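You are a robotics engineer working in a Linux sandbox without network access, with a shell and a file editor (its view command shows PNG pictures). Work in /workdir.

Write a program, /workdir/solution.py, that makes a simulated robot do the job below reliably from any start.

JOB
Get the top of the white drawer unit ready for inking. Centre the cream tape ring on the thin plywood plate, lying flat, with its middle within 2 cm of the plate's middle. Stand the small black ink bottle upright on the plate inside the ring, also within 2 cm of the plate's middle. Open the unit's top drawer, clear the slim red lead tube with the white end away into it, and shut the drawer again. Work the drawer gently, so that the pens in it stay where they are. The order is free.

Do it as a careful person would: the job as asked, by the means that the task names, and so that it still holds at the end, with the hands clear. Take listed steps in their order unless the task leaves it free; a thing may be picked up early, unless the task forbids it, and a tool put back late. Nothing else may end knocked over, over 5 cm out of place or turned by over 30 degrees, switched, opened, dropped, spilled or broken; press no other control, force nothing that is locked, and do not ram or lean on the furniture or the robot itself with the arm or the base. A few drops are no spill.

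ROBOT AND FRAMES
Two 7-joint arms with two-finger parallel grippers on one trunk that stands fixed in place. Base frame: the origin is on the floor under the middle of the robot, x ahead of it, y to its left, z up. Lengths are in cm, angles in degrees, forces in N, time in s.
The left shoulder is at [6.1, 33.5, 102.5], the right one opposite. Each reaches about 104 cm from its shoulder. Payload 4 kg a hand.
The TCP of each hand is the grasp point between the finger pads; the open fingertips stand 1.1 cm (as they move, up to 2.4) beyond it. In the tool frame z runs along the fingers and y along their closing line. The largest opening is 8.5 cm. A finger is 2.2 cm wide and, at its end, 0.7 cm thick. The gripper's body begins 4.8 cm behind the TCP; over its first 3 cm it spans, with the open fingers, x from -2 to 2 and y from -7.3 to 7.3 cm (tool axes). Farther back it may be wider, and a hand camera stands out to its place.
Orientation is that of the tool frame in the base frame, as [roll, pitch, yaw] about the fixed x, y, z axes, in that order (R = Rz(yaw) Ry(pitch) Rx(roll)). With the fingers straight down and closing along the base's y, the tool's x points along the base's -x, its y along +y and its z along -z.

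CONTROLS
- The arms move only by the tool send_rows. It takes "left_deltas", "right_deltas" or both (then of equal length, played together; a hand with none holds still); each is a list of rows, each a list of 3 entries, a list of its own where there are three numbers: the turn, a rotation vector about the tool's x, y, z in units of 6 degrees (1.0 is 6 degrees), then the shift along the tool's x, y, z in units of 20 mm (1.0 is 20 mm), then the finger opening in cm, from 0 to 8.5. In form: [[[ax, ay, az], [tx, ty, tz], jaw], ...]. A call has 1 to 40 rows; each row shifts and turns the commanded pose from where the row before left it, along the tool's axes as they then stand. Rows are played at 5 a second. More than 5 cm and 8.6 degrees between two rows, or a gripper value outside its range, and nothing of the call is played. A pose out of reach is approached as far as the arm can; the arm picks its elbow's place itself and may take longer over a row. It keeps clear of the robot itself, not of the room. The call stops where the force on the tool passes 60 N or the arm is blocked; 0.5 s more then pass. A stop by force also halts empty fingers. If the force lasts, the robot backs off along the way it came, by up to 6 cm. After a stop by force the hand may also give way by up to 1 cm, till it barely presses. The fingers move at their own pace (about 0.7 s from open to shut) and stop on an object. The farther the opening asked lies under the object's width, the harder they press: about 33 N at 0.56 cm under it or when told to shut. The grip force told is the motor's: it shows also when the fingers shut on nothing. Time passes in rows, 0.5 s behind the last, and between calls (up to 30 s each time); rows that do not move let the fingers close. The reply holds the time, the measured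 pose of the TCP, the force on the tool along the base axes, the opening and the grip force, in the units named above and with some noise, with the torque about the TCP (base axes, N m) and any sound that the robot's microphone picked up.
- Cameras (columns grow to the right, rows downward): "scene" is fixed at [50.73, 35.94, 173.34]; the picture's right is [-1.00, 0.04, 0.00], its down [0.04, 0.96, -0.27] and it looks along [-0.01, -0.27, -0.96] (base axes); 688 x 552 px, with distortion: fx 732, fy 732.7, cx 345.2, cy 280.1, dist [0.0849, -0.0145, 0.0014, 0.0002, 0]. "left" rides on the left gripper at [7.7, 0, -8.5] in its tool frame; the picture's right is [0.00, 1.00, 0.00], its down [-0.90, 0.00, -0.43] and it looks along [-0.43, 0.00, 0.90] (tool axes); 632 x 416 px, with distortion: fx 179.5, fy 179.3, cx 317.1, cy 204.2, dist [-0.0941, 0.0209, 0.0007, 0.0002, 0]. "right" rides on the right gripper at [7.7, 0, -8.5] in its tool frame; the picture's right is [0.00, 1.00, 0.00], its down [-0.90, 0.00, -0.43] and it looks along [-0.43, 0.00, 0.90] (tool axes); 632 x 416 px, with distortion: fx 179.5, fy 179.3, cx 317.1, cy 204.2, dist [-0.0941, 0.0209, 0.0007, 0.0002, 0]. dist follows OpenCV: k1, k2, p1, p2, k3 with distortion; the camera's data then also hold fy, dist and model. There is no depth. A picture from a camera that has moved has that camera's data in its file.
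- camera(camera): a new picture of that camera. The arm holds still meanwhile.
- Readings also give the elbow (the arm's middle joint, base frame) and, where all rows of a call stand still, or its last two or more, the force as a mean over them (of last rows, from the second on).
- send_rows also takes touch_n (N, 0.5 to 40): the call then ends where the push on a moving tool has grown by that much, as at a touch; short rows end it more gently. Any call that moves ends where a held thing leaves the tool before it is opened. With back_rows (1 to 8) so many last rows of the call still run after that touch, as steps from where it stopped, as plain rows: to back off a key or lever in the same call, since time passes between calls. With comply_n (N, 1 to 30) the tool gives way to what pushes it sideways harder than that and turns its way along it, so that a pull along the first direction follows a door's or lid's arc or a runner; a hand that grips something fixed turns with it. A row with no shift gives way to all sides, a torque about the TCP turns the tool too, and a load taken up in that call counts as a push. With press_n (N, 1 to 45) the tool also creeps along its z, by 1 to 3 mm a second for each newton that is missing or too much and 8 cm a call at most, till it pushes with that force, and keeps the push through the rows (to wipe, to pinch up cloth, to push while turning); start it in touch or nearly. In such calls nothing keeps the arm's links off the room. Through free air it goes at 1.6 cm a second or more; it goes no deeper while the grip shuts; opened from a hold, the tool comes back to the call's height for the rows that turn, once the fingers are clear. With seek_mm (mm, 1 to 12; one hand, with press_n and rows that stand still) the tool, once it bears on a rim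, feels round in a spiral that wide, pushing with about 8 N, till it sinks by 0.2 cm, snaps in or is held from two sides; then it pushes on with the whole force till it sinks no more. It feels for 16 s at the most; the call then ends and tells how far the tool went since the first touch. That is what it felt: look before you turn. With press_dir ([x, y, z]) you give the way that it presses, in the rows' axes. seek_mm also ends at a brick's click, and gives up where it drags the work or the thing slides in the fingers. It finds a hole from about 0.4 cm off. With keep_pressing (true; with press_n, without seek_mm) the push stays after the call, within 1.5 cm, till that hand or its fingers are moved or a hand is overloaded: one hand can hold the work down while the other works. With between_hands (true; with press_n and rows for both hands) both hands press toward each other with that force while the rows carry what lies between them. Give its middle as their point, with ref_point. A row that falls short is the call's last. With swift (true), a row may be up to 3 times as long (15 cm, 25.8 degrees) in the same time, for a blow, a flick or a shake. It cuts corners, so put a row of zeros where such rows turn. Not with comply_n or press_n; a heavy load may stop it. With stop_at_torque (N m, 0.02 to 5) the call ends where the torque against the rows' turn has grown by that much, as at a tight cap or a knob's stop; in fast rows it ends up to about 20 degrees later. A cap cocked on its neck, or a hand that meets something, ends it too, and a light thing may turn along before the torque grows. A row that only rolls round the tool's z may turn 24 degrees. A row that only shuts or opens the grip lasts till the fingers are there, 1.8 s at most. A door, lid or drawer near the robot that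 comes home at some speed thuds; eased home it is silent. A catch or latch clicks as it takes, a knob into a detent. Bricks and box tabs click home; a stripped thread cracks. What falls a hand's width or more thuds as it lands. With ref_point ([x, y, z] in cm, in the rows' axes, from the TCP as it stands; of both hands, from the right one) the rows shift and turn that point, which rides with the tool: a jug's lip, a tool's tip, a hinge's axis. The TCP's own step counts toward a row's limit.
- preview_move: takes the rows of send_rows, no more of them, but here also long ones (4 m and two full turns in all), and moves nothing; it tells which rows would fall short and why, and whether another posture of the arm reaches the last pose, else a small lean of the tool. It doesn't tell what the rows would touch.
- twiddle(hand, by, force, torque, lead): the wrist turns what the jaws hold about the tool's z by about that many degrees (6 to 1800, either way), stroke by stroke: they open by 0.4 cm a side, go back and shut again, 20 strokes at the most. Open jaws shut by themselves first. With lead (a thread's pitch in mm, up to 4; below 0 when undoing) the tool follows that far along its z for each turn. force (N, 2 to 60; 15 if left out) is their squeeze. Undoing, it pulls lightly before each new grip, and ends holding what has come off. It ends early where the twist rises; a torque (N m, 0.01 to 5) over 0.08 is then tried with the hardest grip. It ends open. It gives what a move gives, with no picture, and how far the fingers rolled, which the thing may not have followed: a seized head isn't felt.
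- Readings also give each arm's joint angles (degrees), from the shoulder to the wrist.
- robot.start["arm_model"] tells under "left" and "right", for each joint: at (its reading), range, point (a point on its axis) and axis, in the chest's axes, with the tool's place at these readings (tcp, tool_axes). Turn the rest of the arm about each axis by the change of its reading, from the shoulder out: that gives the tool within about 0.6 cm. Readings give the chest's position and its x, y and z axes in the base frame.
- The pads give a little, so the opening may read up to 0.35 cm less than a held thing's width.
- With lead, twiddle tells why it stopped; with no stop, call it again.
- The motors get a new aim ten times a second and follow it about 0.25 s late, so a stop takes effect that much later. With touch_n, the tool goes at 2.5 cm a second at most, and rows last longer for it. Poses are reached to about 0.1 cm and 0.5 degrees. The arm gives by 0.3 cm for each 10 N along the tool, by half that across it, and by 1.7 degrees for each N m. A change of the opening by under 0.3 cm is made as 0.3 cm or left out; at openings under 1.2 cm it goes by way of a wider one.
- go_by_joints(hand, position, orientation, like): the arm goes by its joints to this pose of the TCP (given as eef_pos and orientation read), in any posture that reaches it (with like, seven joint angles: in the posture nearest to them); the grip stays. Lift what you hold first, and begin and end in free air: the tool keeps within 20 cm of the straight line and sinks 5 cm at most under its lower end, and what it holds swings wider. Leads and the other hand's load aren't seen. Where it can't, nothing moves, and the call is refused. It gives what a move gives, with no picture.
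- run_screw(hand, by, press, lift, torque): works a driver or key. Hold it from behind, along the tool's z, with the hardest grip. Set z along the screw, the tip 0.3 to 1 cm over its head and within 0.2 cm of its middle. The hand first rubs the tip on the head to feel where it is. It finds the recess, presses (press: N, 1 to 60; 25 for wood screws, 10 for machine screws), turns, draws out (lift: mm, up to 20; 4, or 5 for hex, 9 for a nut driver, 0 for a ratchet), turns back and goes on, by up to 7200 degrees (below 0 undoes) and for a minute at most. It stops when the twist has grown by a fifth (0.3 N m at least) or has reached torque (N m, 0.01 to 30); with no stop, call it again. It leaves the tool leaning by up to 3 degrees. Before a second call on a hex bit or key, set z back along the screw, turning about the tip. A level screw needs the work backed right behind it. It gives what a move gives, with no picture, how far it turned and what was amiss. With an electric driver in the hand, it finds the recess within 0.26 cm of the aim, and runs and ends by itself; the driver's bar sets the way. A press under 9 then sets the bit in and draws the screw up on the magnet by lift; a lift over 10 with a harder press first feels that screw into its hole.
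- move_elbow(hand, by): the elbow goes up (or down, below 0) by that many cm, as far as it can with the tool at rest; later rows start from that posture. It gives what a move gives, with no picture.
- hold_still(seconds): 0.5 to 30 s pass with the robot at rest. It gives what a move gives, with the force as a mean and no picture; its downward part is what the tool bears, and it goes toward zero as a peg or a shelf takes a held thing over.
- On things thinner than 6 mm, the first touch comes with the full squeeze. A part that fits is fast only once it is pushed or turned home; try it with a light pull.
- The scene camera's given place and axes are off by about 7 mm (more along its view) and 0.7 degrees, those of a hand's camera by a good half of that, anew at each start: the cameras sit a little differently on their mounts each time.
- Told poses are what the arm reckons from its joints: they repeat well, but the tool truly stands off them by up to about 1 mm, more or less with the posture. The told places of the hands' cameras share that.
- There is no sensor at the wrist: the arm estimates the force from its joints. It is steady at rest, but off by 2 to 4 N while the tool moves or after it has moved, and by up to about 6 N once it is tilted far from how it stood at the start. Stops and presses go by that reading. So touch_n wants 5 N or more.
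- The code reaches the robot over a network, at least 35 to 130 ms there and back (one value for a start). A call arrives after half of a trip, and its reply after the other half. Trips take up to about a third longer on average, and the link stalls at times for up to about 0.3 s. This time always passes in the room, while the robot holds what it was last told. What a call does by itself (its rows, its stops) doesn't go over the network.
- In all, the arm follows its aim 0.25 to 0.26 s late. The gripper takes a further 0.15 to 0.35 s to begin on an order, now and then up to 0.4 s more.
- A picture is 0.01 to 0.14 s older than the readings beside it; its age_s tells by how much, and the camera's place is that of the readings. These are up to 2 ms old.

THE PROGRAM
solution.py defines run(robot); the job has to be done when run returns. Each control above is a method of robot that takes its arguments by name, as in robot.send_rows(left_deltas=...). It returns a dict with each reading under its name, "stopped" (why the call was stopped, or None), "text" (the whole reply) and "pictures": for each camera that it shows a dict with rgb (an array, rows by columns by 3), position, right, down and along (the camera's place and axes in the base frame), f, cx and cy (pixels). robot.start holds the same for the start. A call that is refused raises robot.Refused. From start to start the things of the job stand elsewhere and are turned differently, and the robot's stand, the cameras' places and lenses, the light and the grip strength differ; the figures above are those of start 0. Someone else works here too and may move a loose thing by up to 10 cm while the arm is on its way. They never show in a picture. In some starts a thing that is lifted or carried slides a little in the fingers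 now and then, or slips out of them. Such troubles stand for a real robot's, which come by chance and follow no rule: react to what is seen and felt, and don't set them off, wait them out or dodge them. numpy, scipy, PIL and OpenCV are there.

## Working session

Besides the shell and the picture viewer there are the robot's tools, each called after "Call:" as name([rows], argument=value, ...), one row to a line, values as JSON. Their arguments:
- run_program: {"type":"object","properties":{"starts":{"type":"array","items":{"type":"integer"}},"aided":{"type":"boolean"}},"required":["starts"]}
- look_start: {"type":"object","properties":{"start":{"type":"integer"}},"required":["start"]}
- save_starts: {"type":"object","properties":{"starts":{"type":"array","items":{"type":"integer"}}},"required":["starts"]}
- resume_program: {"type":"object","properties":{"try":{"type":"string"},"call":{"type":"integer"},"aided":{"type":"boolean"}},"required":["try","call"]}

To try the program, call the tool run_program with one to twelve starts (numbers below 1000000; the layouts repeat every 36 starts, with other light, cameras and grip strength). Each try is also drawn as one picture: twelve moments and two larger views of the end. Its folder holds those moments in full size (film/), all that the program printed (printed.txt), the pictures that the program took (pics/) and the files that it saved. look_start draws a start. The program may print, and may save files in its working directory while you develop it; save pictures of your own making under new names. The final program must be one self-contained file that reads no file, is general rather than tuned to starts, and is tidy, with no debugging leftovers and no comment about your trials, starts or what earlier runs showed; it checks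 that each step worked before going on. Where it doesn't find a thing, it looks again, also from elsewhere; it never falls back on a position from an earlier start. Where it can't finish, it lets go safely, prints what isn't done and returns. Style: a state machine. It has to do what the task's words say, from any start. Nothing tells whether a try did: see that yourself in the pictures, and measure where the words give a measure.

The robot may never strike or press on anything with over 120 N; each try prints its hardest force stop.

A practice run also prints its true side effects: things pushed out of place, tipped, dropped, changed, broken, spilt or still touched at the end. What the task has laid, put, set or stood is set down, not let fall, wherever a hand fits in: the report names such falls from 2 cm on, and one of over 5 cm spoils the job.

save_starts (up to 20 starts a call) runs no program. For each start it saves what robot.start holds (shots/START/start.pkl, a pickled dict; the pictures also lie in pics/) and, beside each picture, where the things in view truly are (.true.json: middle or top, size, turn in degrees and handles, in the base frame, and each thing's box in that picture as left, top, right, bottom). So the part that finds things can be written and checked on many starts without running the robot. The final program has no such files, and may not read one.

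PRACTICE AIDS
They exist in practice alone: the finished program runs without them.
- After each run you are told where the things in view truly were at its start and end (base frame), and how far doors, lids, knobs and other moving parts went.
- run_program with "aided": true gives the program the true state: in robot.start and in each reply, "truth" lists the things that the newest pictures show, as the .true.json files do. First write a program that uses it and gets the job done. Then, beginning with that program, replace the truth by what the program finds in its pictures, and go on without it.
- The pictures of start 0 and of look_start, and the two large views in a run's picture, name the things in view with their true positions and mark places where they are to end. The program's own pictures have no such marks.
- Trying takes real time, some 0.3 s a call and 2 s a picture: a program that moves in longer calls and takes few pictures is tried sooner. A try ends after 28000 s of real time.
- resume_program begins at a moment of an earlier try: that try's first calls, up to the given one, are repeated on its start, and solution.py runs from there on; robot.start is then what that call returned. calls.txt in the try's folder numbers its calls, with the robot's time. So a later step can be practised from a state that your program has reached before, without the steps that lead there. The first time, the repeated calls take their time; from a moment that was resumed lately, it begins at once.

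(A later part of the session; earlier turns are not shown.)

```bash
cd /workdir/dev; cat src/b_arm.py
```

```text
# ------------------------------------------------------------------------- the robot's body

def fingertip(gap):
    """How far the fingertips stand beyond the TCP; they swing forward as they shut."""
    return min(2.4, np.sqrt(5.715 ** 2 - (gap / 2 - 0.55) ** 2) - 3.25)


def hand_spheres(gap):
    """Spheres (x, y, z, radius) in the tool's frame that enclose the gripper and its camera."""
    pad, tip, share = gap / 2, fingertip(gap), gap / FULL_GAP
    knee = np.array([0.6, pad + 2.3, tip - 5.2, 1.3])
    knuckle = np.array([0.6, 5.5 + 0.7 * share, -6.3 - 2.4 * share, 1.5])
    finger = np.array([
        [PAD_HALF_WIDTH, pad, tip, 0], [PAD_HALF_WIDTH, pad + 0.7, tip, 0],
        [0.75, pad + 0.4, tip - 1.1, 0.5], [0.6, pad + 0.7, tip - 2.5, 0.8],
        [0.5, pad + 1.1, tip - 3.8, 1.1], knee, (knee + knuckle) / 2, knuckle,
        [1.1, pad / 2 + 1.3, -5.4, 1.3]])
    body = np.array([
        [0, 1.9, -7.6, 2.8], [-5, 1, -9.3, 1.3], [-5, 1, -11.4, 1.3], [6.2, 2.8, -16, 3.6]])
    axis = [[0, 0, -7.4, 2.8], [0, 0, -11.5, 4.4], [0, 0, -14.5, 4.6], [0, 0, -18.5, 5.0], [8.3, 0, -9.9, 3.1]]
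    return np.vstack([finger * [x, y, 1, 1] for x in (1, -1) for y in (1, -1)]
                     + [body, body * [1, -1, 1, 1], axis])


class Arm:
    """Kinematics of one arm, for stacks of postures (n x 7)."""

    # Spheres along the links: from joint, to joint, share of the way, radius with a margin.
    LINKS = np.array([
        [1, 3, 0.25, 7.3], [1, 3, 0.45, 6.5], [1, 3, 0.65, 6.8], [1, 3, 0.83, 7.8], [3, 5, 0, 8.6],
        [3, 5, 0.22, 7.6], [3, 5, 0.42, 6.3], [3, 5, 0.6, 5.8], [3, 5, 0.8, 6.6], [5, 6, 0, 7.3],
        [5, 6, 0.45, 6.0]])
    FIRST_LOWER = 7         # from this sphere on, a link can meet the arm's own column

    def __init__(self, side, start):
        model, chest = start["arm_model"][side], np.array(start["chest axes"])
        origin = np.array(start["chest position"])
        self.side = side
        self.base = np.eye(4)
        self.given = np.radians(model["at"])
        self.low, self.high = np.radians(model["range"]).T
        self.points = model["point"] @ chest + origin
        self.axes = model["axis"] @ chest
        self.axes /= norm(self.axes)[:, None]
        self.skews = np.cross(np.eye(3), self.axes[:, None, :])
        self.tool = pose(model["tcp"] @ chest + origin)
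        self.tool[:3, :3] = Rotation.from_matrix((model["tool_axes"] @ chest).T).as_matrix()
        self.straight, points, axes = (part[0] for part in self.forward(np.zeros(7)))
        self.signs = np.sign(axes.sum(axis=1))
        self.upper, self.fore, self.hand = np.diff([*points[1::2, 2], self.straight[2, 3]])

    @property
    def shoulder(self):
        return apply(self.base, self.points[1:2])[0]

    def column(self):
        return solid(self.shoulder, 0, (0, 0), (0, self.shoulder[2] + 6), rounding=6.5)

    def forward(self, q):
        """The tool's pose and each joint's point and axis."""
        angles = (np.atleast_2d(q) - self.given)[..., None, None]
        T = np.zeros(angles.shape[:2] + (4, 4))
        R = T[..., :3, :3]
        R[:] = np.eye(3) + np.sin(angles) * self.skews + (1 - np.cos(angles)) * (self.skews @ self.skews)
        T[..., :3, 3] = self.points - (R @ self.points[..., None])[..., 0]
        T[..., 3, 3] = 1
        for i in range(7):
            T[:, i] = (T[:, i - 1] if i else self.base) @ T[:, i]
        points = (R @ self.points[..., None])[..., 0] + T[..., :3, 3]
        return T[:, 6] @ self.tool, points, (R @ self.axes[..., None])[..., 0]

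    def step(self, q, target, rounds=2):
        """Least joint motion to a nearby pose, as the robot's own controller makes it."""
        for _ in range(rounds):
            T, points, axes = self.forward(q)
            J = np.concatenate([np.cross(axes, T[:, None, :3, 3] - points) / 100, axes], axis=2)
            error = np.hstack([(target[:3, 3] - T[:, :3, 3]) / 100,
                               np.cross(T[:, :3, :3], target[:3, :3], axis=-2).sum(axis=2) / 2])
            q = q + (J @ np.linalg.solve(np.swapaxes(J, 1, 2) @ J + 1e-5 * np.eye(6), error[..., None]))[..., 0]
        return q

    def reaches(self, target):
        span = norm(target[:3, 3] - self.hand * target[:3, 2] - self.shoulder)
        return 26 < span < self.upper + self.fore - 0.3

    def postures(self, target):
        """Postures for a pose within reach, the elbow swung to many places."""
        line = target[:3, 3] - self.hand * target[:3, 2] - self.shoulder
        span = norm(line)
        line = line / span
        aside = np.cross([0, 0, 1], line) / norm(line[:2])
        out = direction(np.arange(-108, 109, 12)) @ [np.cross(line, aside), aside]
        lean = np.arccos((self.upper ** 2 + span ** 2 - self.fore ** 2) / (2 * self.upper * span))
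        bend = np.arccos((span ** 2 - self.upper ** 2 - self.fore ** 2) / (2 * self.upper * self.fore))
        along, hinge = np.cos(lean) * line + np.sin(lean) * out, np.cross(out, line)
        upper = Rotation.from_matrix(np.stack([np.cross(hinge, along), hinge, along], axis=2))
        fore = upper * Rotation.from_euler("y", bend)
        hand = Rotation.from_matrix(target[:3, :3] @ self.straight[:3, :3].T)
        shoulder, wrist = (self.both_branches(turn) for turn in (
            Rotation.from_matrix(self.base[:3, :3]).inv() * upper, fore.inv() * hand))
        q = np.vstack([np.c_[s, np.full(len(s), bend), w] for s in shoulder for w in wrist]) * self.signs
        return self.step((q + np.pi) % (2 * np.pi) - np.pi, target, rounds=4)

    @staticmethod
    def both_branches(turn):
        """The two sets of roll, bend and roll angles that make the turn."""
        M = turn.as_matrix()
        angles = np.c_[np.arctan2(M[:, 1, 2], M[:, 0, 2]), np.arccos(np.clip(M[:, 2, 2], -1, 1)),
                       np.arctan2(M[:, 2, 1], -M[:, 2, 0])]
        return angles, angles * [1, -1, 1] + [np.pi, 0, np.pi]

    def joint_room(self, q):
        """Degrees left to the nearest joint stop."""
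        return np.degrees(np.minimum(q - self.low, self.high - q).min(axis=-1))

    def link_spheres(self, points):
        first, last = self.LINKS[:, :2].astype(int).T
        share = self.LINKS[:, 2:3]
        return (1 - share) * points[:, first] + share * points[:, last], self.LINKS[:, 3]

    def spheres(self, q, gap):
        """Centres and radii of the spheres that enclose links and hand."""
        T, points, _ = self.forward(q)
        hand, (centres, radii) = hand_spheres(gap), self.link_spheres(points)
        return np.hstack([centres, apply(T, hand[:, :3])]), np.r_[radii, hand[:, 3]]

    def gap_to(self, solids, centres, radii):
        """The least gap of the arm's spheres to the solids and to its own column."""
        lower = slice(self.FIRST_LOWER, None)
        return np.minimum(clearance(centres, radii, solids),
                          clearance(centres[:, lower], radii[lower], [self.column()]))


# ------------------------------------------------------------------------------ planning

# A straight stretch of a stroke: where it ends, the finger gap on the way, what is to be
# kept clear of, and spheres (tool frame) for the thing that is carried.
Leg = namedtuple("Leg", "pose gap solids load", defaults=[np.zeros((0, 4))])
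Plan = namedtuple("Plan", "cost arm choice postures")


def leg_poses(start, leg):
    shift, turn = offset(start, leg.pose)
    count = int(max(norm(shift) / 2.0, norm(turn) / 8.0)) + 1
    return between(start, leg.pose, np.linspace(0, 1, count + 1))


def hand_fits(legs, give=0.0):
    """Whether the hand and its load stay clear all along the legs."""
    for before, leg in zip(legs[:1] + legs, legs):
        spheres = np.vstack([hand_spheres(leg.gap), leg.load])
        centres = apply(leg_poses(before.pose, leg), spheres[:, :3])
        if clearance(centres, spheres[:, 3], leg.solids).min() < -give:
            return False
    return True


def follow(arm, q, legs, give=0.0):
    """Follow the legs from each posture. Gives the best one's cost and its way, or None.

    q is a pair: the postures and a cost for each. give relaxes the margins.
    """
    q, cost = q
    way, strain = q[None], np.zeros(len(q))
    for before, leg in zip(legs[:1] + legs, legs):
        for target in leg_poses(before.pose, leg):
            q = arm.step(way[-1], target)
            T, points, _ = arm.forward(q)
            gap, room = arm.gap_to(leg.solids, *arm.link_spheres(points)), arm.joint_room(q)
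            stride = np.abs(q - way[-1]).max(axis=1)
            strain = np.maximum(strain, np.maximum(1 - gap / 4, 0) + np.maximum(1 - room / 20, 0))
            keep = ((gap > -give) & (room > 7 - 4 * give) & (stride < 0.45 + give)
                    & (np.abs(T - target).max(axis=(1, 2)) < 0.1))
            if not keep.any():
                return None
            way, strain = np.concatenate([way, q[None]])[:, keep], strain[keep]
            cost = (cost + 0.25 * stride)[keep]
    cost = cost + 2 * strain
    return cost.min(), way[:, cost.argmin()]


def best_plan(arms, postures, penalties, choices, make_legs):
    """The cheapest way to do one of the choices, which are pairs of cost and parameters."""
    best = None
    options = [(cost + penalties[side], side, choice) for cost, choice in choices for side in arms]
    for cost, side, choice in sorted(options, key=lambda option: option[0]):
        if best and cost + 1.0 > best.cost:
            break
        arm = arms[side]
        legs = make_legs(arm, *choice)
        if not all(arm.reaches(leg.pose) for leg in legs) or not hand_fits(legs):
            continue
        q = arm.postures(legs[0].pose)
        travel = np.abs(q - postures[side]) * [1, 1, 1, 1, 1, 1, 0.5]
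        costs = cost + 0.5 * travel.max(axis=1) + 0.15 * travel.sum(axis=1)
        hopeful = costs < (best.cost if best else np.inf)
        result = follow(arm, (q[hopeful], costs[hopeful]), legs) if hopeful.any() else None
        if result and (best is None or result[0] < best.cost):
            best = Plan(result[0], arm, choice, result[1])
    return best


def joint_line(a, b, stride=0.035):
    return np.linspace(a, b, int(np.abs(b - a).max() / stride) + 2)


def find_route(arm, start, goal, gap_at, rng):
    """Postures from start to goal with clear joint-space lines between them, or None.

    gap_at(q) gives the clearance. Near an end that is itself tight, less is accepted.
    """
    ends, end_gaps = np.array([start, goal]), gap_at(np.array([start, goal]))

    def clear_share(a, b):
        q = joint_line(a, b)
        needed = (end_gaps - 0.3 + 4 * norm(q[:, None] - ends)).min(axis=1).clip(max=1.5)
        blocked = np.flatnonzero(gap_at(q) < needed)
        return (max(blocked[0] - 2, 0) / (len(q) - 1)) if len(blocked) else 1.0

    def grow(tree, target):
        way = min(tree, key=lambda way: norm(way[-1] - target))
        share = clear_share(way[-1], target)
        if share > 0:
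            tree.append(way + [way[-1] + share * (target - way[-1])])
        return share

    route = [start, goal] if clear_share(start, goal) == 1 else None
    trees = [[start]], [[goal]]
    for attempt in range(0 if route else 1500):
        spread = 0.4 + attempt / 600
        one, other = trees[attempt % 2], trees[1 - attempt % 2]
        target = rng.uniform(np.maximum(ends.min(axis=0) - spread, arm.low + 0.1),
                             np.minimum(ends.max(axis=0) + spread, arm.high - 0.1))
        if grow(one, target) > 0 and grow(other, one[-1][-1]) == 1:
            route = trees[0][-1] + trees[1][-1][-2::-1]
            break
    if route is None:
        return None
    for _ in range(120 if len(route) > 2 else 0):
        i, j = np.sort(rng.choice(len(route) - 1, 2, replace=False))
        a, b = (route[k] + rng.random() * (route[k + 1] - route[k]) for k in (i, j))
        if clear_share(a, b) == 1:
            route = route[:i + 1] + [a, b] + route[j + 1:]
    kept = [start]
    while len(route) > 1:
        skip = next(k for k in range(len(route) - 1, 0, -1) if k == 1 or clear_share(route[0], route[k]) == 1)
        route = route[skip:]
        kept.append(route[0])
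    return kept


class Body:
    """The robot's controls in the unit's frame."""

    def __init__(self, robot):
        self.robot = robot
        self.reading = robot.start
        self.arms = {side: Arm(side, robot.start) for side in SIDES}
        self.asked = {side: min(FULL_GAP, robot.start[side + "_finger_gap"]) for side in SIDES}
        self.base = np.eye(4)
        self.rng = np.random.default_rng(0)

    def set_base(self, base):
        self.base = base
        for arm in self.arms.values():
            arm.base = base

    def tcp(self, side):
        roll, pitch, yaw = self.reading[side + "_orientation"]
        return self.base @ pose(self.reading[side + "_eef_pos"], z=yaw, y=pitch, x=roll)

    def joints(self, side):
        return np.radians(self.reading[side + "_joint angles"])

    def gap(self, side):
        return float(np.clip(self.reading[side + "_finger_gap"], 0, FULL_GAP))

    def spheres(self, side):
        centres, radii = self.arms[side].spheres(self.joints(side), self.gap(side))
        return centres[0], radii

    def send(self, side, rows, **options):
        """Play the rows; gives the reason if they were stopped."""
        for first in range(0, len(rows), 40):
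            try:
                self.reading = self.robot.send_rows(**{side + "_deltas": rows[first:first + 40]}, **options)
            except self.robot.Refused as refusal:
                raise Setback(f"a move was refused: {refusal}") from None
            if self.reading["stopped"]:
                return self.reading["stopped"]
        return None

    def move(self, side, target, pace=2.5, ease=True, **options):
        """Go straight to the pose, by about pace cm in a row at the fastest."""
        start = self.tcp(side)
        shift, turn = offset(start, target)
        count = int(max(norm(shift) / pace, norm(turn) / min(8, 5 * pace)) * (1.5 if ease else 1)) + 1
        shares = np.linspace(0, 1, count + 1)
        poses = between(start, target, shares ** 2 * (3 - 2 * shares) if ease else shares)
        rows = []
        for a, b in zip(poses, poses[1:]):
            shift, turn = offset(a, b)
            rows.append([(turn / 6).tolist(), (shift @ a[:3, :3] / 2).tolist(), self.asked[side]])
        return self.send(side, rows, **options)

    def grip(self, side, gap):
        gap = float(np.clip(gap, 0, FULL_GAP))
        if abs(gap - self.asked[side]) > 0.1:
            self.asked[side] = gap
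            self.send(side, [[[0, 0, 0], [0, 0, 0], gap]] * 2)

    def hop(self, side, goal):
        """Go along a joint-space line, in parts where the tool would swing out too far."""
        arm, start = self.arms[side], self.joints(side)
        poses = arm.forward(np.linspace(start, goal, 9))[0]
        track = poses[:, :3, 3]
        if (norm(track - np.linspace(track[0], track[-1], 9)).max() > 12
                or track[:, 2].min() < min(track[0, 2], track[-1, 2]) - 3):
            self.hop(side, (start + goal) / 2)
            self.hop(side, goal)
            return
        T = np.linalg.inv(self.base) @ poses[-1]
        yaw, pitch, roll = np.degrees([np.arctan2(T[1, 0], T[0, 0]), np.arcsin(np.clip(-T[2, 0], -1, 1)),
                                       np.arctan2(T[2, 1], T[2, 2])]).tolist()
        try:
            self.reading = self.robot.go_by_joints(hand=side, position=T[:3, 3].tolist(),
                                                   orientation=[roll, pitch, yaw], like=np.degrees(goal).tolist())
        except self.robot.Refused as refusal:
            raise Setback(f"a move was refused: {refusal}") from None
        if self.reading["stopped"] or np.abs(self.joints(side) - goal).max() > 0.25:
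            raise Setback(f"the {side} arm did not arrive: {self.reading['stopped']}")

    def route(self, side, goal, solids, mind_other_arm):
        arm = self.arms[side]
        other_centres, other_radii = self.spheres(other(side))

        def gap_at(q):
            centres, radii = arm.spheres(q, self.gap(side))
            gaps = arm.gap_to(solids, centres, radii)
            if mind_other_arm:
                gaps = np.minimum(gaps, sphere_gap(centres, radii, other_centres, other_radii) - 2)
            return gaps

        return find_route(arm, self.joints(side), goal, gap_at, self.rng)

    def travel(self, side, postures, solids):
        """Bring the arm to the first of the postures, with the other arm clear of them all."""
        route = self.route(side, postures[0], solids, mind_other_arm=False)
        if route is None:
            raise Setback(f"no clear way for the {side} arm")
        swept = np.vstack([joint_line(a, b, 0.15) for a, b in zip(route, route[1:])] + [postures[::2]])
        centres, radii = self.arms[side].spheres(swept, FULL_GAP)
        if sphere_gap(centres, radii, *self.spheres(other(side))).min() < 3:
            self.park(other(side), solids, centres.reshape(-1, 3), np.tile(radii, len(centres)))
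        for goal in route[1:]:
            self.hop(side, goal)

    def park(self, side, solids, busy_centres, busy_radii):
        """Fold the arm up somewhere clear of the busy space."""
        arm, now = self.arms[side], self.joints(side)
        q = np.array([[swing, lean, 0, bend, 0, min(180 - lean - bend, 100), np.degrees(now[6])]
                      for swing in range(-150, 151, 15) for lean in (0, -20) for bend in (125, 100, 75)])
        q = np.radians(q) * np.r_[arm.signs[:6], 1]
        centres, radii = arm.spheres(q, FULL_GAP)
        apart = np.array([sphere_gap(each, radii, busy_centres, busy_radii) for each in centres])
        cost = np.abs(q - now).max(axis=1) + 0.15 * np.maximum(15 - apart, 0)
        fit = np.flatnonzero((arm.gap_to(solids, centres, radii) > 2) & (apart > 4))
        for index in fit[np.argsort(cost[fit])][:3]:
            route = self.route(side, q[index], solids, mind_other_arm=True)
            if route:
                for goal in route[1:]:
                    self.hop(side, goal)
                return
        raise Setback(f"the {side} arm cannot get out of the way")


def other(side):
    return SIDES[1 - SIDES.index(side)]


def sphere_gap(centres, radii, other_centres, other_radii):
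    """The least gap between each set of spheres in a stack and another set."""
    return (norm(centres[..., None, :] - other_centres) - radii[:, None] - other_radii).min(axis=(-1, -2))
```

```bash
cd /workdir/dev; cat src/d_job.py
```

```text
# ------------------------------------------------------------------------------- strokes

def pinch(xy, lowest, heading, tilt, width):
    """The pose that has the upright line through xy well within the pads' faces.

    The fingertips, shut to the width, reach down to the lowest height.
    """
    sin, cos, tip = np.sin(np.radians(tilt)), np.cos(np.radians(tilt)), fingertip(width)
    ahead = tip * sin + np.sign(tilt) * (PAD_HALF_WIDTH * (cos - 1) - 0.4 * abs(sin))
    height = lowest + tip * cos + PAD_HALF_WIDTH * abs(sin)
    return tool_pose([*(xy - ahead * direction(heading)), height], heading, tilt)


def load_spheres(grip, centres, radius):
    """Spheres of a held thing in the tool's frame."""
    return np.c_[apply(np.linalg.inv(grip), centres), np.full(len(centres), radius)]


def thing_solid(name, thing):
    """What the hand has to keep clear of."""
    half_sizes, rounding, height = {
        "plate": ((PLATE_LENGTH / 2, PLATE_WIDTH / 2), 0.2, PLATE_HEIGHT),
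        "ring": ((0, 0), RING_RADIUS + 0.3, RING_HEIGHT),
        "bottle": ((BOTTLE_HEIGHT / 2 * direction(thing.lean)[1], 0), BOTTLE_RADIUS + 0.6, BOTTLE_HEIGHT + 0.4),
        "tube": ((TUBE_LENGTH / 2, TUBE_WIDTH / 2), 0.3, TUBE_HEIGHT),
    }[name]
    return solid(thing.xy, thing.yaw, half_sizes, (thing.base, thing.base + height), rounding)


# --------------------------------------------------------------------------- state machine

class State(Enum):
    FIND_UNIT = auto()
    SURVEY = auto()
    CHOOSE = auto()
    OPEN_DRAWER = auto()
    STOW_TUBE = auto()
    SHUT_DRAWER = auto()
    CENTRE_RING = auto()
    STAND_BOTTLE = auto()
    RECOVER = auto()
    FINISH = auto()
    END = auto()


# Viewpoints: the point aimed at, the distance, the headings that will do, and the tilt.
FRONT_VIEW = (24, 0, TOP_Z), 45, (0,), 55
PLAN_VIEW = (18, 0, TOP_Z), 30, (90, -90), 18
DRAWER_VIEW = (-5, 0, FLOOR_Z), 38, (0,), 33
SEARCH_VIEWS = [((12, -12, TOP_Z), 25, (0, 90), 18), ((12, 12, TOP_Z), 25, (0, -90), 18),
                ((34, 0, TOP_Z), 26, (0,), 33), DRAWER_VIEW]
WIDTHS = {"ring": 2 * RING_RADIUS, "bottle": 2 * BOTTLE_RADIUS, "tube": TUBE_WIDTH, "handle": BAR_WIDTH}


class Job:
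    """Each state is the method of its name, which gives the next state."""

    TRIES, SETBACKS = 6, 16

    def __init__(self, robot):
        self.robot = robot
        self.body = Body(robot)
        self.scene = Scene()
        self.calibration = None
        self.view = None            # the latest picture
        self.whites = {}            # the top's colour in each camera
        self.eyes = {}              # each camera's place on its hand
        self.side = "right"         # the arm that worked last
        self.held = None            # what that arm has gripped
        self.way_back = []          # poses that take the held thing back to where it was
        self.tries = Counter()
        self.failures = 0           # setbacks since a step last worked
        self.checked = False        # nothing was touched since the last survey

    def run(self):
        state = State.FIND_UNIT
        while state is not State.END:
            try:
                state = getattr(self, state.name.lower())()
            except Setback as setback:
                print(f"{state.name}: {setback}")
                self.tries[State.RECOVER] += 1
                self.failures += 1
                state = State.RECOVER if self.tries[State.RECOVER] < self.SETBACKS else State.FINISH

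    # ---- what is known

    def solids(self, without=None, travel=None):
        travel = (self.scene.travel or 0.0) if travel is None else travel
        return (furniture(self.body.base) + drawer_solids(travel)
                + [thing_solid(name, thing) for name, thing in self.scene.things.items() if name != without])

    def free_solids(self):
        """All that a hand on its way has to pass, the handle included."""
        front = -(self.scene.travel or 0.0)
        return self.solids() + [box((front + BAR_X, front), (-BAR_HALF_LENGTH, BAR_HALF_LENGTH),
                                    (BAR_Z - 0.5, BAR_Z + 0.5), rounding=0.5)]

    def apart(self, one, another):
        things = self.scene.things
        return norm(things[one].xy - things[another].xy) if one in things and another in things else np.inf

    def bottle_in_ring(self):
        return (self.apart("bottle", "ring") < RING_BORE - BOTTLE_RADIUS + 0.6
                and not self.scene.things["bottle"].askew)

    def ring_done(self):
        return self.apart("ring", "plate") < (1.6 if self.bottle_in_ring() else 0.9)

    def bottle_done(self):
        return self.bottle_in_ring() and self.apart("bottle", "plate") < 1.6

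    def drawer_shut(self):
        return self.scene.travel is not None and self.scene.travel < 0.45

    # ---- looking

    def picture(self, camera):
        return View(camera, self.robot.camera(camera=camera)["pictures"][camera], self.body)

    def look(self):
        """Take a picture with the hand that works; gives the names of what it shows."""
        view = self.view = self.picture(self.side)
        self.calibration.place(view)
        if view.eye[2] > TOP_Z + 8 and view.open_hand and self.calibration.count(self.side) < 7:
            self.calibration.learn([view])
            self.body.set_base(self.calibration.base(self.calibration.values))
        self.balance(view)
        return self.scene.update(view)

    def balance(self, view):
        if view.balance():
            self.whites[view.camera] = view.top_colour
        view.top_colour = self.whites.get(view.camera, np.full(3, np.nanpercentile(view.white, 92)))

    def view_from(self, aim, distance, headings, tilt):
        """Bring a hand's camera as near to the viewpoint as can be, and look."""
        solids = self.free_solids()

        def make_legs(arm, heading, lean):
            T = tool_pose((0, 0, 0), heading, lean)
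            T[:3, 3] = aim - apply(T, [self.eyes[arm.side] + [0, 0, distance]])[0]
            return [Leg(T, FULL_GAP, solids)]

        choices = [(abs(turn) / 20 + abs(lean - tilt) / 12, (heading + turn, lean))
                   for heading in headings for turn in range(-90, 91, 15) for lean in (5, 18, 33, 45, 55)]
        self.go_to_start(self.plan(choices, make_legs))
        return self.look()

    # ---- moving

    def plan(self, choices, make_legs):
        """The best way for one of the arms; after setbacks in a row, chance has a say in it."""
        body, spread = self.body, np.clip(self.failures - 1, 0, 3)
        choices = [(cost + spread * body.rng.random(), choice) for cost, choice in choices]
        penalties = {side: (side != self.side) + spread * body.rng.random() for side in SIDES}
        plan = best_plan(body.arms, {side: body.joints(side) for side in SIDES}, penalties, choices, make_legs)
        if plan is None:
            raise Setback("no arm has a clear way to do it")
        return plan

    def go_to_start(self, plan):
        self.body.travel(plan.arm.side, plan.postures, self.free_solids())
        self.side = plan.arm.side
        self.body.grip(self.side, FULL_GAP)

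    def move(self, target, **options):
        stopped = self.body.move(self.side, target, **options)
        if stopped:
            raise Setback(f"the {self.side} hand was stopped: {stopped}")

    def feel(self, target, pace, force):
        """Go toward the pose till something bears; gives the distance that is left."""
        left = norm(target[:3, 3] - self.body.tcp(self.side)[:3, 3])
        for _ in range(4):
            stopped = self.body.move(self.side, target, pace=pace, ease=False, touch_n=force)
            before, left = left, norm(target[:3, 3] - self.body.tcp(self.side)[:3, 3])
            if not stopped or "left the tool" in stopped or left < 0.45 or before - left < 0.25:
                break
        return left

    def suits(self, legs, reach):
        """Whether the legs begin within reach of the hand and can be followed from there."""
        body = self.body
        legs = [legs[0]._replace(pose=body.tcp(self.side))] + legs
        shift, turn = offset(legs[0].pose, legs[1].pose)
        return (norm(shift) < reach and norm(turn) < 10 and hand_fits(legs, give=0.1)
                and follow(body.arms[self.side], (body.joints(self.side)[None], np.zeros(1)), legs, give=0.8))

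    def approach(self, name, choices, make_legs):
        """Come up behind the grip, looking on the way, till the legs suit what is seen."""
        for _ in range(5):
            plan = self.plan(choices, make_legs)
            self.go_to_start(plan)
            if name not in self.look():
                raise Setback(f"the {name} is not seen from close by")
            hover, grip, *rest = make_legs(plan.arm, *plan.choice)
            if not self.suits([hover, grip, *rest], reach=2.0):
                continue
            self.body.grip(self.side, grip.gap)
            self.move(backed(grip.pose, NEAR))
            if name != "handle":
                self.look()
            _, grip, *rest = make_legs(plan.arm, *plan.choice)
            if self.suits([grip._replace(pose=backed(grip.pose, NEAR)), grip, *rest], reach=1.0):
                return [grip, *rest]
            self.move(hover.pose)
        raise Setback(f"the hand does not get in place for the {name}")

    def holds(self):
        body = self.body
        return (self.held is not None and body.reading[self.side + "_finger_force"] > 2
                and 0.4 < body.gap(self.side) < WIDTHS[self.held] + 0.5)

    def check_hold(self):
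        if not self.holds():
            raise Setback(f"the {self.held} is not in the fingers")

    def take(self, name, grip):
        """Bring the open fingers round the thing and shut them on it."""
        self.checked = False
        self.move(backed(grip, NEAR - 0.5))
        if self.feel(grip, pace=0.5, force=9) > 0.5:
            raise Setback(f"the fingers met something on the way to the {name}")
        self.body.grip(self.side, WIDTHS[name] - 1.0)
        self.held, self.way_back = name, [grip]
        self.scene.things.pop(name, None)
        self.check_hold()

    def set_down(self, drop):
        """Lower the held thing till it bears; gives whether that was at the height expected."""
        if self.body.tcp(self.side)[2, 3] > drop[2, 3] + 4:
            self.move(raised(drop, 3))
        return self.feel(raised(drop, -0.35), pace=0.25, force=6) < 1.6

    def release(self, away):
        self.body.grip(self.side, away.gap)
        self.held, self.failures = None, 0
        self.move(away.pose, pace=1.5)
        self.look()

    def transfer(self, name, choices, make_legs, onto=None):
        """Take the thing, carry it, see that its place is still there, set it down and draw back."""
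        grip, *carry, drop, away = self.approach(name, choices, make_legs)
        self.take(name, grip.pose)
        for leg in carry:
            self.move(leg.pose, pace=1.5)
            self.way_back.insert(0, leg.pose)
            self.check_hold()
        if onto and self.has_moved(onto):
            raise Setback(f"the {onto} has been moved")
        if not self.set_down(drop.pose):
            raise Setback(f"the {name} does not come down")
        self.release(away)

    def has_moved(self, name):
        """Whether the thing clearly shows elsewhere, past what the hand holds."""
        view = self.picture(self.side)
        self.calibration.place(view)
        self.balance(view)
        sighting = self.scene.sight(view, name)
        return sighting.score > 0.7 and norm(sighting.pose[:2] - self.scene.thing(name).xy) > 1.2

    # ---- strokes

    def round_stroke(self, name, goal, gap, lowest, lift):
        """Choices and legs that take the ring or the upright bottle to the goal."""
        width = WIDTHS[name]

        def make_legs(arm, swing, tilt, high):
            thing, (goal_xy, goal_z), solids = self.scene.thing(name), goal(), self.solids(without=name)
            if thing.lean:
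                raise Setback("the bottle has fallen over")
            grip, drop = (pinch(xy, base + lowest, bearing(xy - arm.shoulder[:2]) + swing, tilt, width)
                          for xy, base in ((thing.xy, thing.base), (goal_xy, goal_z)))
            load = load_spheres(grip, [*thing.xy, thing.base] + (width / 2 - 0.3) * circle(12), 0.6)
            level = TOP_Z + (BOTTLE_HEIGHT + 1.5 if high else lift)
            return [Leg(backed(grip, HOVER), FULL_GAP, solids), Leg(grip, gap, solids),
                    Leg(raised(grip, level - thing.base), width, solids),
                    Leg(raised(drop, level - goal_z), width, solids, load),
                    Leg(drop, width, solids), Leg(backed(drop, HOVER), gap, solids)]

        choices = [(0.03 * tilt + abs(swing) / 90 + 1.5 * high, (swing, tilt, high))
                   for tilt in (0, 12, 24, 34, 42, 48, 53, 57, 61) for high in (False, True)
                   for swing in (0, 15, -15, 30, -30, 50, -50, 75, -75, 105, -105, 140, -140, 180)]
        return choices, make_legs

    def righting_stroke(self, goal):
        """Choices and legs that stand the fallen bottle at the goal, or else lay it down handier."""
        width = WIDTHS["bottle"]

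        def make_legs(arm, swing, tilt, lowest, laid):
            bottle, solids = self.scene.thing("bottle"), self.solids(without="bottle")
            if not bottle.lean:
                raise Setback("the bottle stands after all")
            goal_xy, goal_z = self.parking_place() if laid else goal()
            heading = bearing(goal_xy - arm.shoulder[:2]) + swing + 180 * laid
            hold = pinch(np.array([-0.35, 0]), lowest, 0 if tilt > 0 else 180, tilt, width)
            grip, drop = bottle_frames(np.array([bottle.pose, [*goal_xy, heading, goal_z, 90 * laid]])) @ hold
            load = load_spheres(hold, grid([0], [0], (1, 3.5, 6)), 2.0)
            return [Leg(backed(grip, HOVER), FULL_GAP, solids), Leg(grip, 5.5, solids),
                    Leg(raised(grip, 4.5), width, solids), Leg(raised(drop, 3.5), width, solids, load),
                    Leg(drop, width, solids), Leg(backed(drop, HOVER), 6.0, solids)]

        tilts = {False: (48, 55, 61, -28, -35, -42), True: (40, 60, 80, 100, 120, 135, 148, -70, -90, -110, -130)}
        choices = [(abs(swing) / 60 + abs(tilt - 55) / 60 + lowest - 2.2 + laid * (6 + abs(swing) / 20),
                    (swing, tilt, lowest, laid))
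                   for laid in tilts for tilt in tilts[laid] for swing in range(-150, 181, 30) for lowest in (2.2, 3.0)]
        return choices, make_legs

    def tube_stroke(self, spots):
        """Choices and legs that lay the tube in the drawer; it stays over the top or the drawer."""
        def make_legs(arm, flip, tilt, shift, skew, spot, turned, high):
            tube, solids = self.scene.thing("tube"), self.solids(without="tube")
            along = tube.yaw + flip
            grip = pinch(tube.xy + shift * direction(along), tube.base + 0.15, along + skew, tilt, TUBE_WIDTH)
            drop = pinch(spot + shift * direction(turned), FLOOR_Z + 0.15, turned, tilt, TUBE_WIDTH)
            line = tube.xy + np.outer(np.linspace(-6, 6, 7), direction(along + skew))
            load = load_spheres(grip, np.c_[line, np.full(len(line), tube.base + 0.7)], 1.3)
            level = TOP_Z + (BOTTLE_HEIGHT + 1.5 if high else 1.8)
            over = raised(drop, level - FLOOR_Z)
            edge = pose((min(grip[0, 3], 7) - over[0, 3], 0, 0)) @ over
            return [Leg(backed(grip, HOVER), FULL_GAP, solids), Leg(grip, 4.5 + abs(skew) / 15, solids),
                    Leg(raised(grip, level - tube.base), TUBE_WIDTH, solids),
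                    Leg(edge, TUBE_WIDTH, solids, load), Leg(over, TUBE_WIDTH, solids, load),
                    Leg(drop, TUBE_WIDTH, solids), Leg(raised(drop, 14), 3.2, solids)]

        choices = [(abs(tilt) / 25 + abs(shift) / 2 + abs(skew) / 8 + cost + 1.5 * high,
                    (flip, tilt, shift, skew, spot, turned, high))
                   for flip, tilt, shift, skew, (cost, spot), turned, high in itertools.product(
                       (0, 180), (0, 12, 22, 32, 42, -12, -22), (0, -2, 2), (0, 20, -20, 38, -38),
                       spots, (0, 180), (False, True))]
        return choices, make_legs

    def take_handle(self, goal):
        """Grip the handle so that the drawer can go to the goal; gives the way out from there."""
        def make_legs(arm, tilt, roll, swing):
            start, end = (tool_pose((BAR_X - travel, 0, BAR_Z), 0, tilt) @ pose(z=roll, y=swing)
                          @ pose((0, 0, 1.2 - fingertip(BAR_WIDTH))) for travel in (self.scene.travel, goal))
            before, after = self.solids(), self.solids(travel=goal)
            return [Leg(backed(start, 6), FULL_GAP, before), Leg(start, 2.8, before),
                    Leg(end, BAR_WIDTH, self.solids(travel=0)), Leg(backed(end, 5), 2.8, after)]

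        choices = [(abs(tilt - 62) / 20 + abs(swing) / 30, (tilt, roll, swing))
                   for tilt in (36, 46, 54, 62, 72) for roll in (90, -90) for swing in (0, 15, -15, 30, -30, 42, -42)]
        grip, _, away = self.approach("handle", choices, make_legs)
        self.take("handle", grip.pose)
        return away

    def glide(self, travel):
        """Slide the gripped drawer smoothly, so that nothing in it shifts; it ends at a jam."""
        before = self.body.tcp(self.side)
        try:
            self.move(pose((self.scene.travel - travel, 0, 0)) @ before, pace=0.82, touch_n=16)
        finally:
            self.scene.reckon(self.scene.travel + before[0, 3] - self.body.tcp(self.side)[0, 3])
        self.check_hold()

    def parking_place(self):
        """A clear place on the top for a bottle that is in the ring's way."""
        spots = grid((8, 14, 20), (-11, 0, 11), [TOP_Z])
        others = [solid(thing.xy, 0, (0, 0), (0, 200), 6) for name, thing in self.scene.things.items() if name != "bottle"]
        return spots[clearance(spots[:, None], 0, others).argmax(), :2], TOP_Z

    # ---- states

    def find_unit(self):
        body = self.body
        views = [View(camera, picture, body) for camera, picture in self.robot.start["pictures"].items()]
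        self.eyes = {view.camera: view.on_tool[:3, 3] for view in views if view.camera in SIDES}
        for turn in (35, -70, None):
            score, unit = search_top(views)
            if score > 200:
                self.calibration = Calibration(unit)
                self.calibration.learn(views)
                body.set_base(self.calibration.base(self.calibration.values))
                for view in views:
                    self.balance(view)
                    if view.camera == "scene":
                        self.scene.update(view)
                return State.SURVEY
            if turn:
                for side in SIDES:
                    body.move(side, raised(body.tcp(side), 5) @ pose(z=turn))
                views = [self.picture(camera) for camera in Calibration.CAMERAS]
        print("The drawer unit was not found.")
        return State.FINISH

    def survey(self):
        """Look at everything from two sides, and from more while something has not shown."""
        scene = self.scene
        scene.views = []
        unseen = {"handle", *Scene.NAMES} - ({"tube"} if scene.stowed else set())
        usual = ([DRAWER_VIEW] if (scene.travel or 0) > 6 else []) + [FRONT_VIEW, PLAN_VIEW]
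        for number, viewpoint in enumerate(usual + SEARCH_VIEWS, start=1):
            try:
                unseen -= self.view_from(*viewpoint)
            except Setback as setback:
                print(f"A viewpoint is left out: {setback}")
            if number >= len(usual) and scene.gauge_bottle():
                unseen.discard("bottle")
            if number >= len(usual) and not unseen:
                break
        self.checked = True
        return State.CHOOSE

    def choose(self):
        scene, steps = self.scene, []
        known = set(scene.things) | ({"tube"} if scene.stowed else set())
        if len(known) < len(Scene.NAMES) and not self.checked:
            return State.SURVEY
        if scene.travel is not None:
            if "tube" in scene.things and self.tries[State.STOW_TUBE] < self.TRIES:
                steps.append(State.STOW_TUBE if scene.travel > DRAWER_TRAVEL - 1.5 else State.OPEN_DRAWER)
            elif not self.drawer_shut():
                steps.append(State.SHUT_DRAWER)
        if {"plate", "ring"} <= known and not self.ring_done():
            in_the_way = min(self.apart("bottle", "ring"), self.apart("bottle", "plate")) < 7
            steps.append(State.STAND_BOTTLE if in_the_way else State.CENTRE_RING)
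        elif {"plate", "ring", "bottle"} <= known and not self.bottle_done():
            steps.append(State.STAND_BOTTLE)
        steps = [step for step in steps if self.tries[step] < self.TRIES]
        if not steps:
            return State.FINISH if self.checked else State.SURVEY
        step = min(steps, key=lambda step: self.tries[step] // 2)
        self.tries[step] += 1
        return step

    def open_drawer(self):
        away = self.take_handle(DRAWER_TRAVEL)
        self.glide(DRAWER_TRAVEL)
        self.release(away)
        return State.CHOOSE

    def shut_drawer(self):
        away = self.take_handle(0.0)
        if self.scene.travel > 1.5:
            self.glide(1.2)
        left = self.feel(pose((self.scene.travel + 2.0, 0, 0)) @ self.body.tcp(self.side), pace=0.08, force=8)
        self.check_hold()
        self.scene.reckon(0.0 if 0.45 < left < 2.9 else abs(left - 2.0))
        if not self.drawer_shut():
            raise Setback("the drawer does not come home where it should")
        self.release(away)
        return State.CHOOSE

    def stow_tube(self):
        self.view_from(*DRAWER_VIEW)
        self.transfer("tube", *self.tube_stroke(self.scene.free_spots(self.view)))
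        return State.CHOOSE

    def centre_ring(self):
        def goal():
            return self.scene.thing("plate").xy, TOP_Z + PLATE_HEIGHT

        self.transfer("ring", *self.round_stroke("ring", goal, FULL_GAP, lowest=0.45, lift=1.7), onto="plate")
        return State.CHOOSE

    def stand_bottle(self):
        def in_ring():
            return self.scene.thing("ring").xy, TOP_Z + PLATE_HEIGHT

        goal, onto = (in_ring, "ring") if self.ring_done() else (self.parking_place, None)
        if self.scene.thing("bottle").lean:
            self.transfer("bottle", *self.righting_stroke(goal), onto=onto)
        else:
            self.transfer("bottle", *self.round_stroke("bottle", goal, 7.0, lowest=RING_HEIGHT + 0.45, lift=3.5), onto=onto)
        return State.CHOOSE

    def let_go(self):
        """Put back what is still held, open the fingers and draw the hand out."""
        body, side = self.body, self.side
        if self.holds() and self.held != "handle":
            *carry, grip = self.way_back
            for target in carry:
                body.move(side, target, pace=1.5, touch_n=12)
                self.way_back.pop(0)
            self.set_down(grip)
        if self.held:
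            body.grip(side, WIDTHS[self.held] + 1.9)
        self.held = None
        here = body.tcp(side)
        if here[2, 3] < TOP_Z + 10:
            in_drawer = here[2, 3] < TOP_Z and here[0, 3] > FRONT_THICKNESS - (self.scene.travel or 0)
            body.move(side, raised(here, TOP_Z + 5 - here[2, 3]) if in_drawer else backed(here, 7), pace=1.0, touch_n=15)

    def recover(self):
        self.checked = False
        self.let_go()
        self.look()
        return State.SURVEY

    def finish(self):
        if self.calibration:
            try:
                self.let_go()
                for side in SIDES:
                    if self.body.tcp(side)[2, 3] < TOP_Z + 12:
                        self.body.park(side, self.free_solids(), *self.body.spheres(other(side)))
            except Setback as setback:
                print(f"A hand stays where it is: {setback}")
        done = {"the tape ring is not centred on the plate": self.apart("ring", "plate") < 2,
                "the ink bottle does not stand in the ring": self.bottle_in_ring() and self.apart("bottle", "plate") < 2,
                "the lead tube was not seen in the drawer": self.scene.stowed,
                "the drawer is not shut": self.drawer_shut()}
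        missing = [words for words, ok in done.items() if not ok]
        print("Not done: " + "; ".join(missing) + "." if missing else "The job is done.")
        return State.END


def run(robot):
    Job(robot).run()
```

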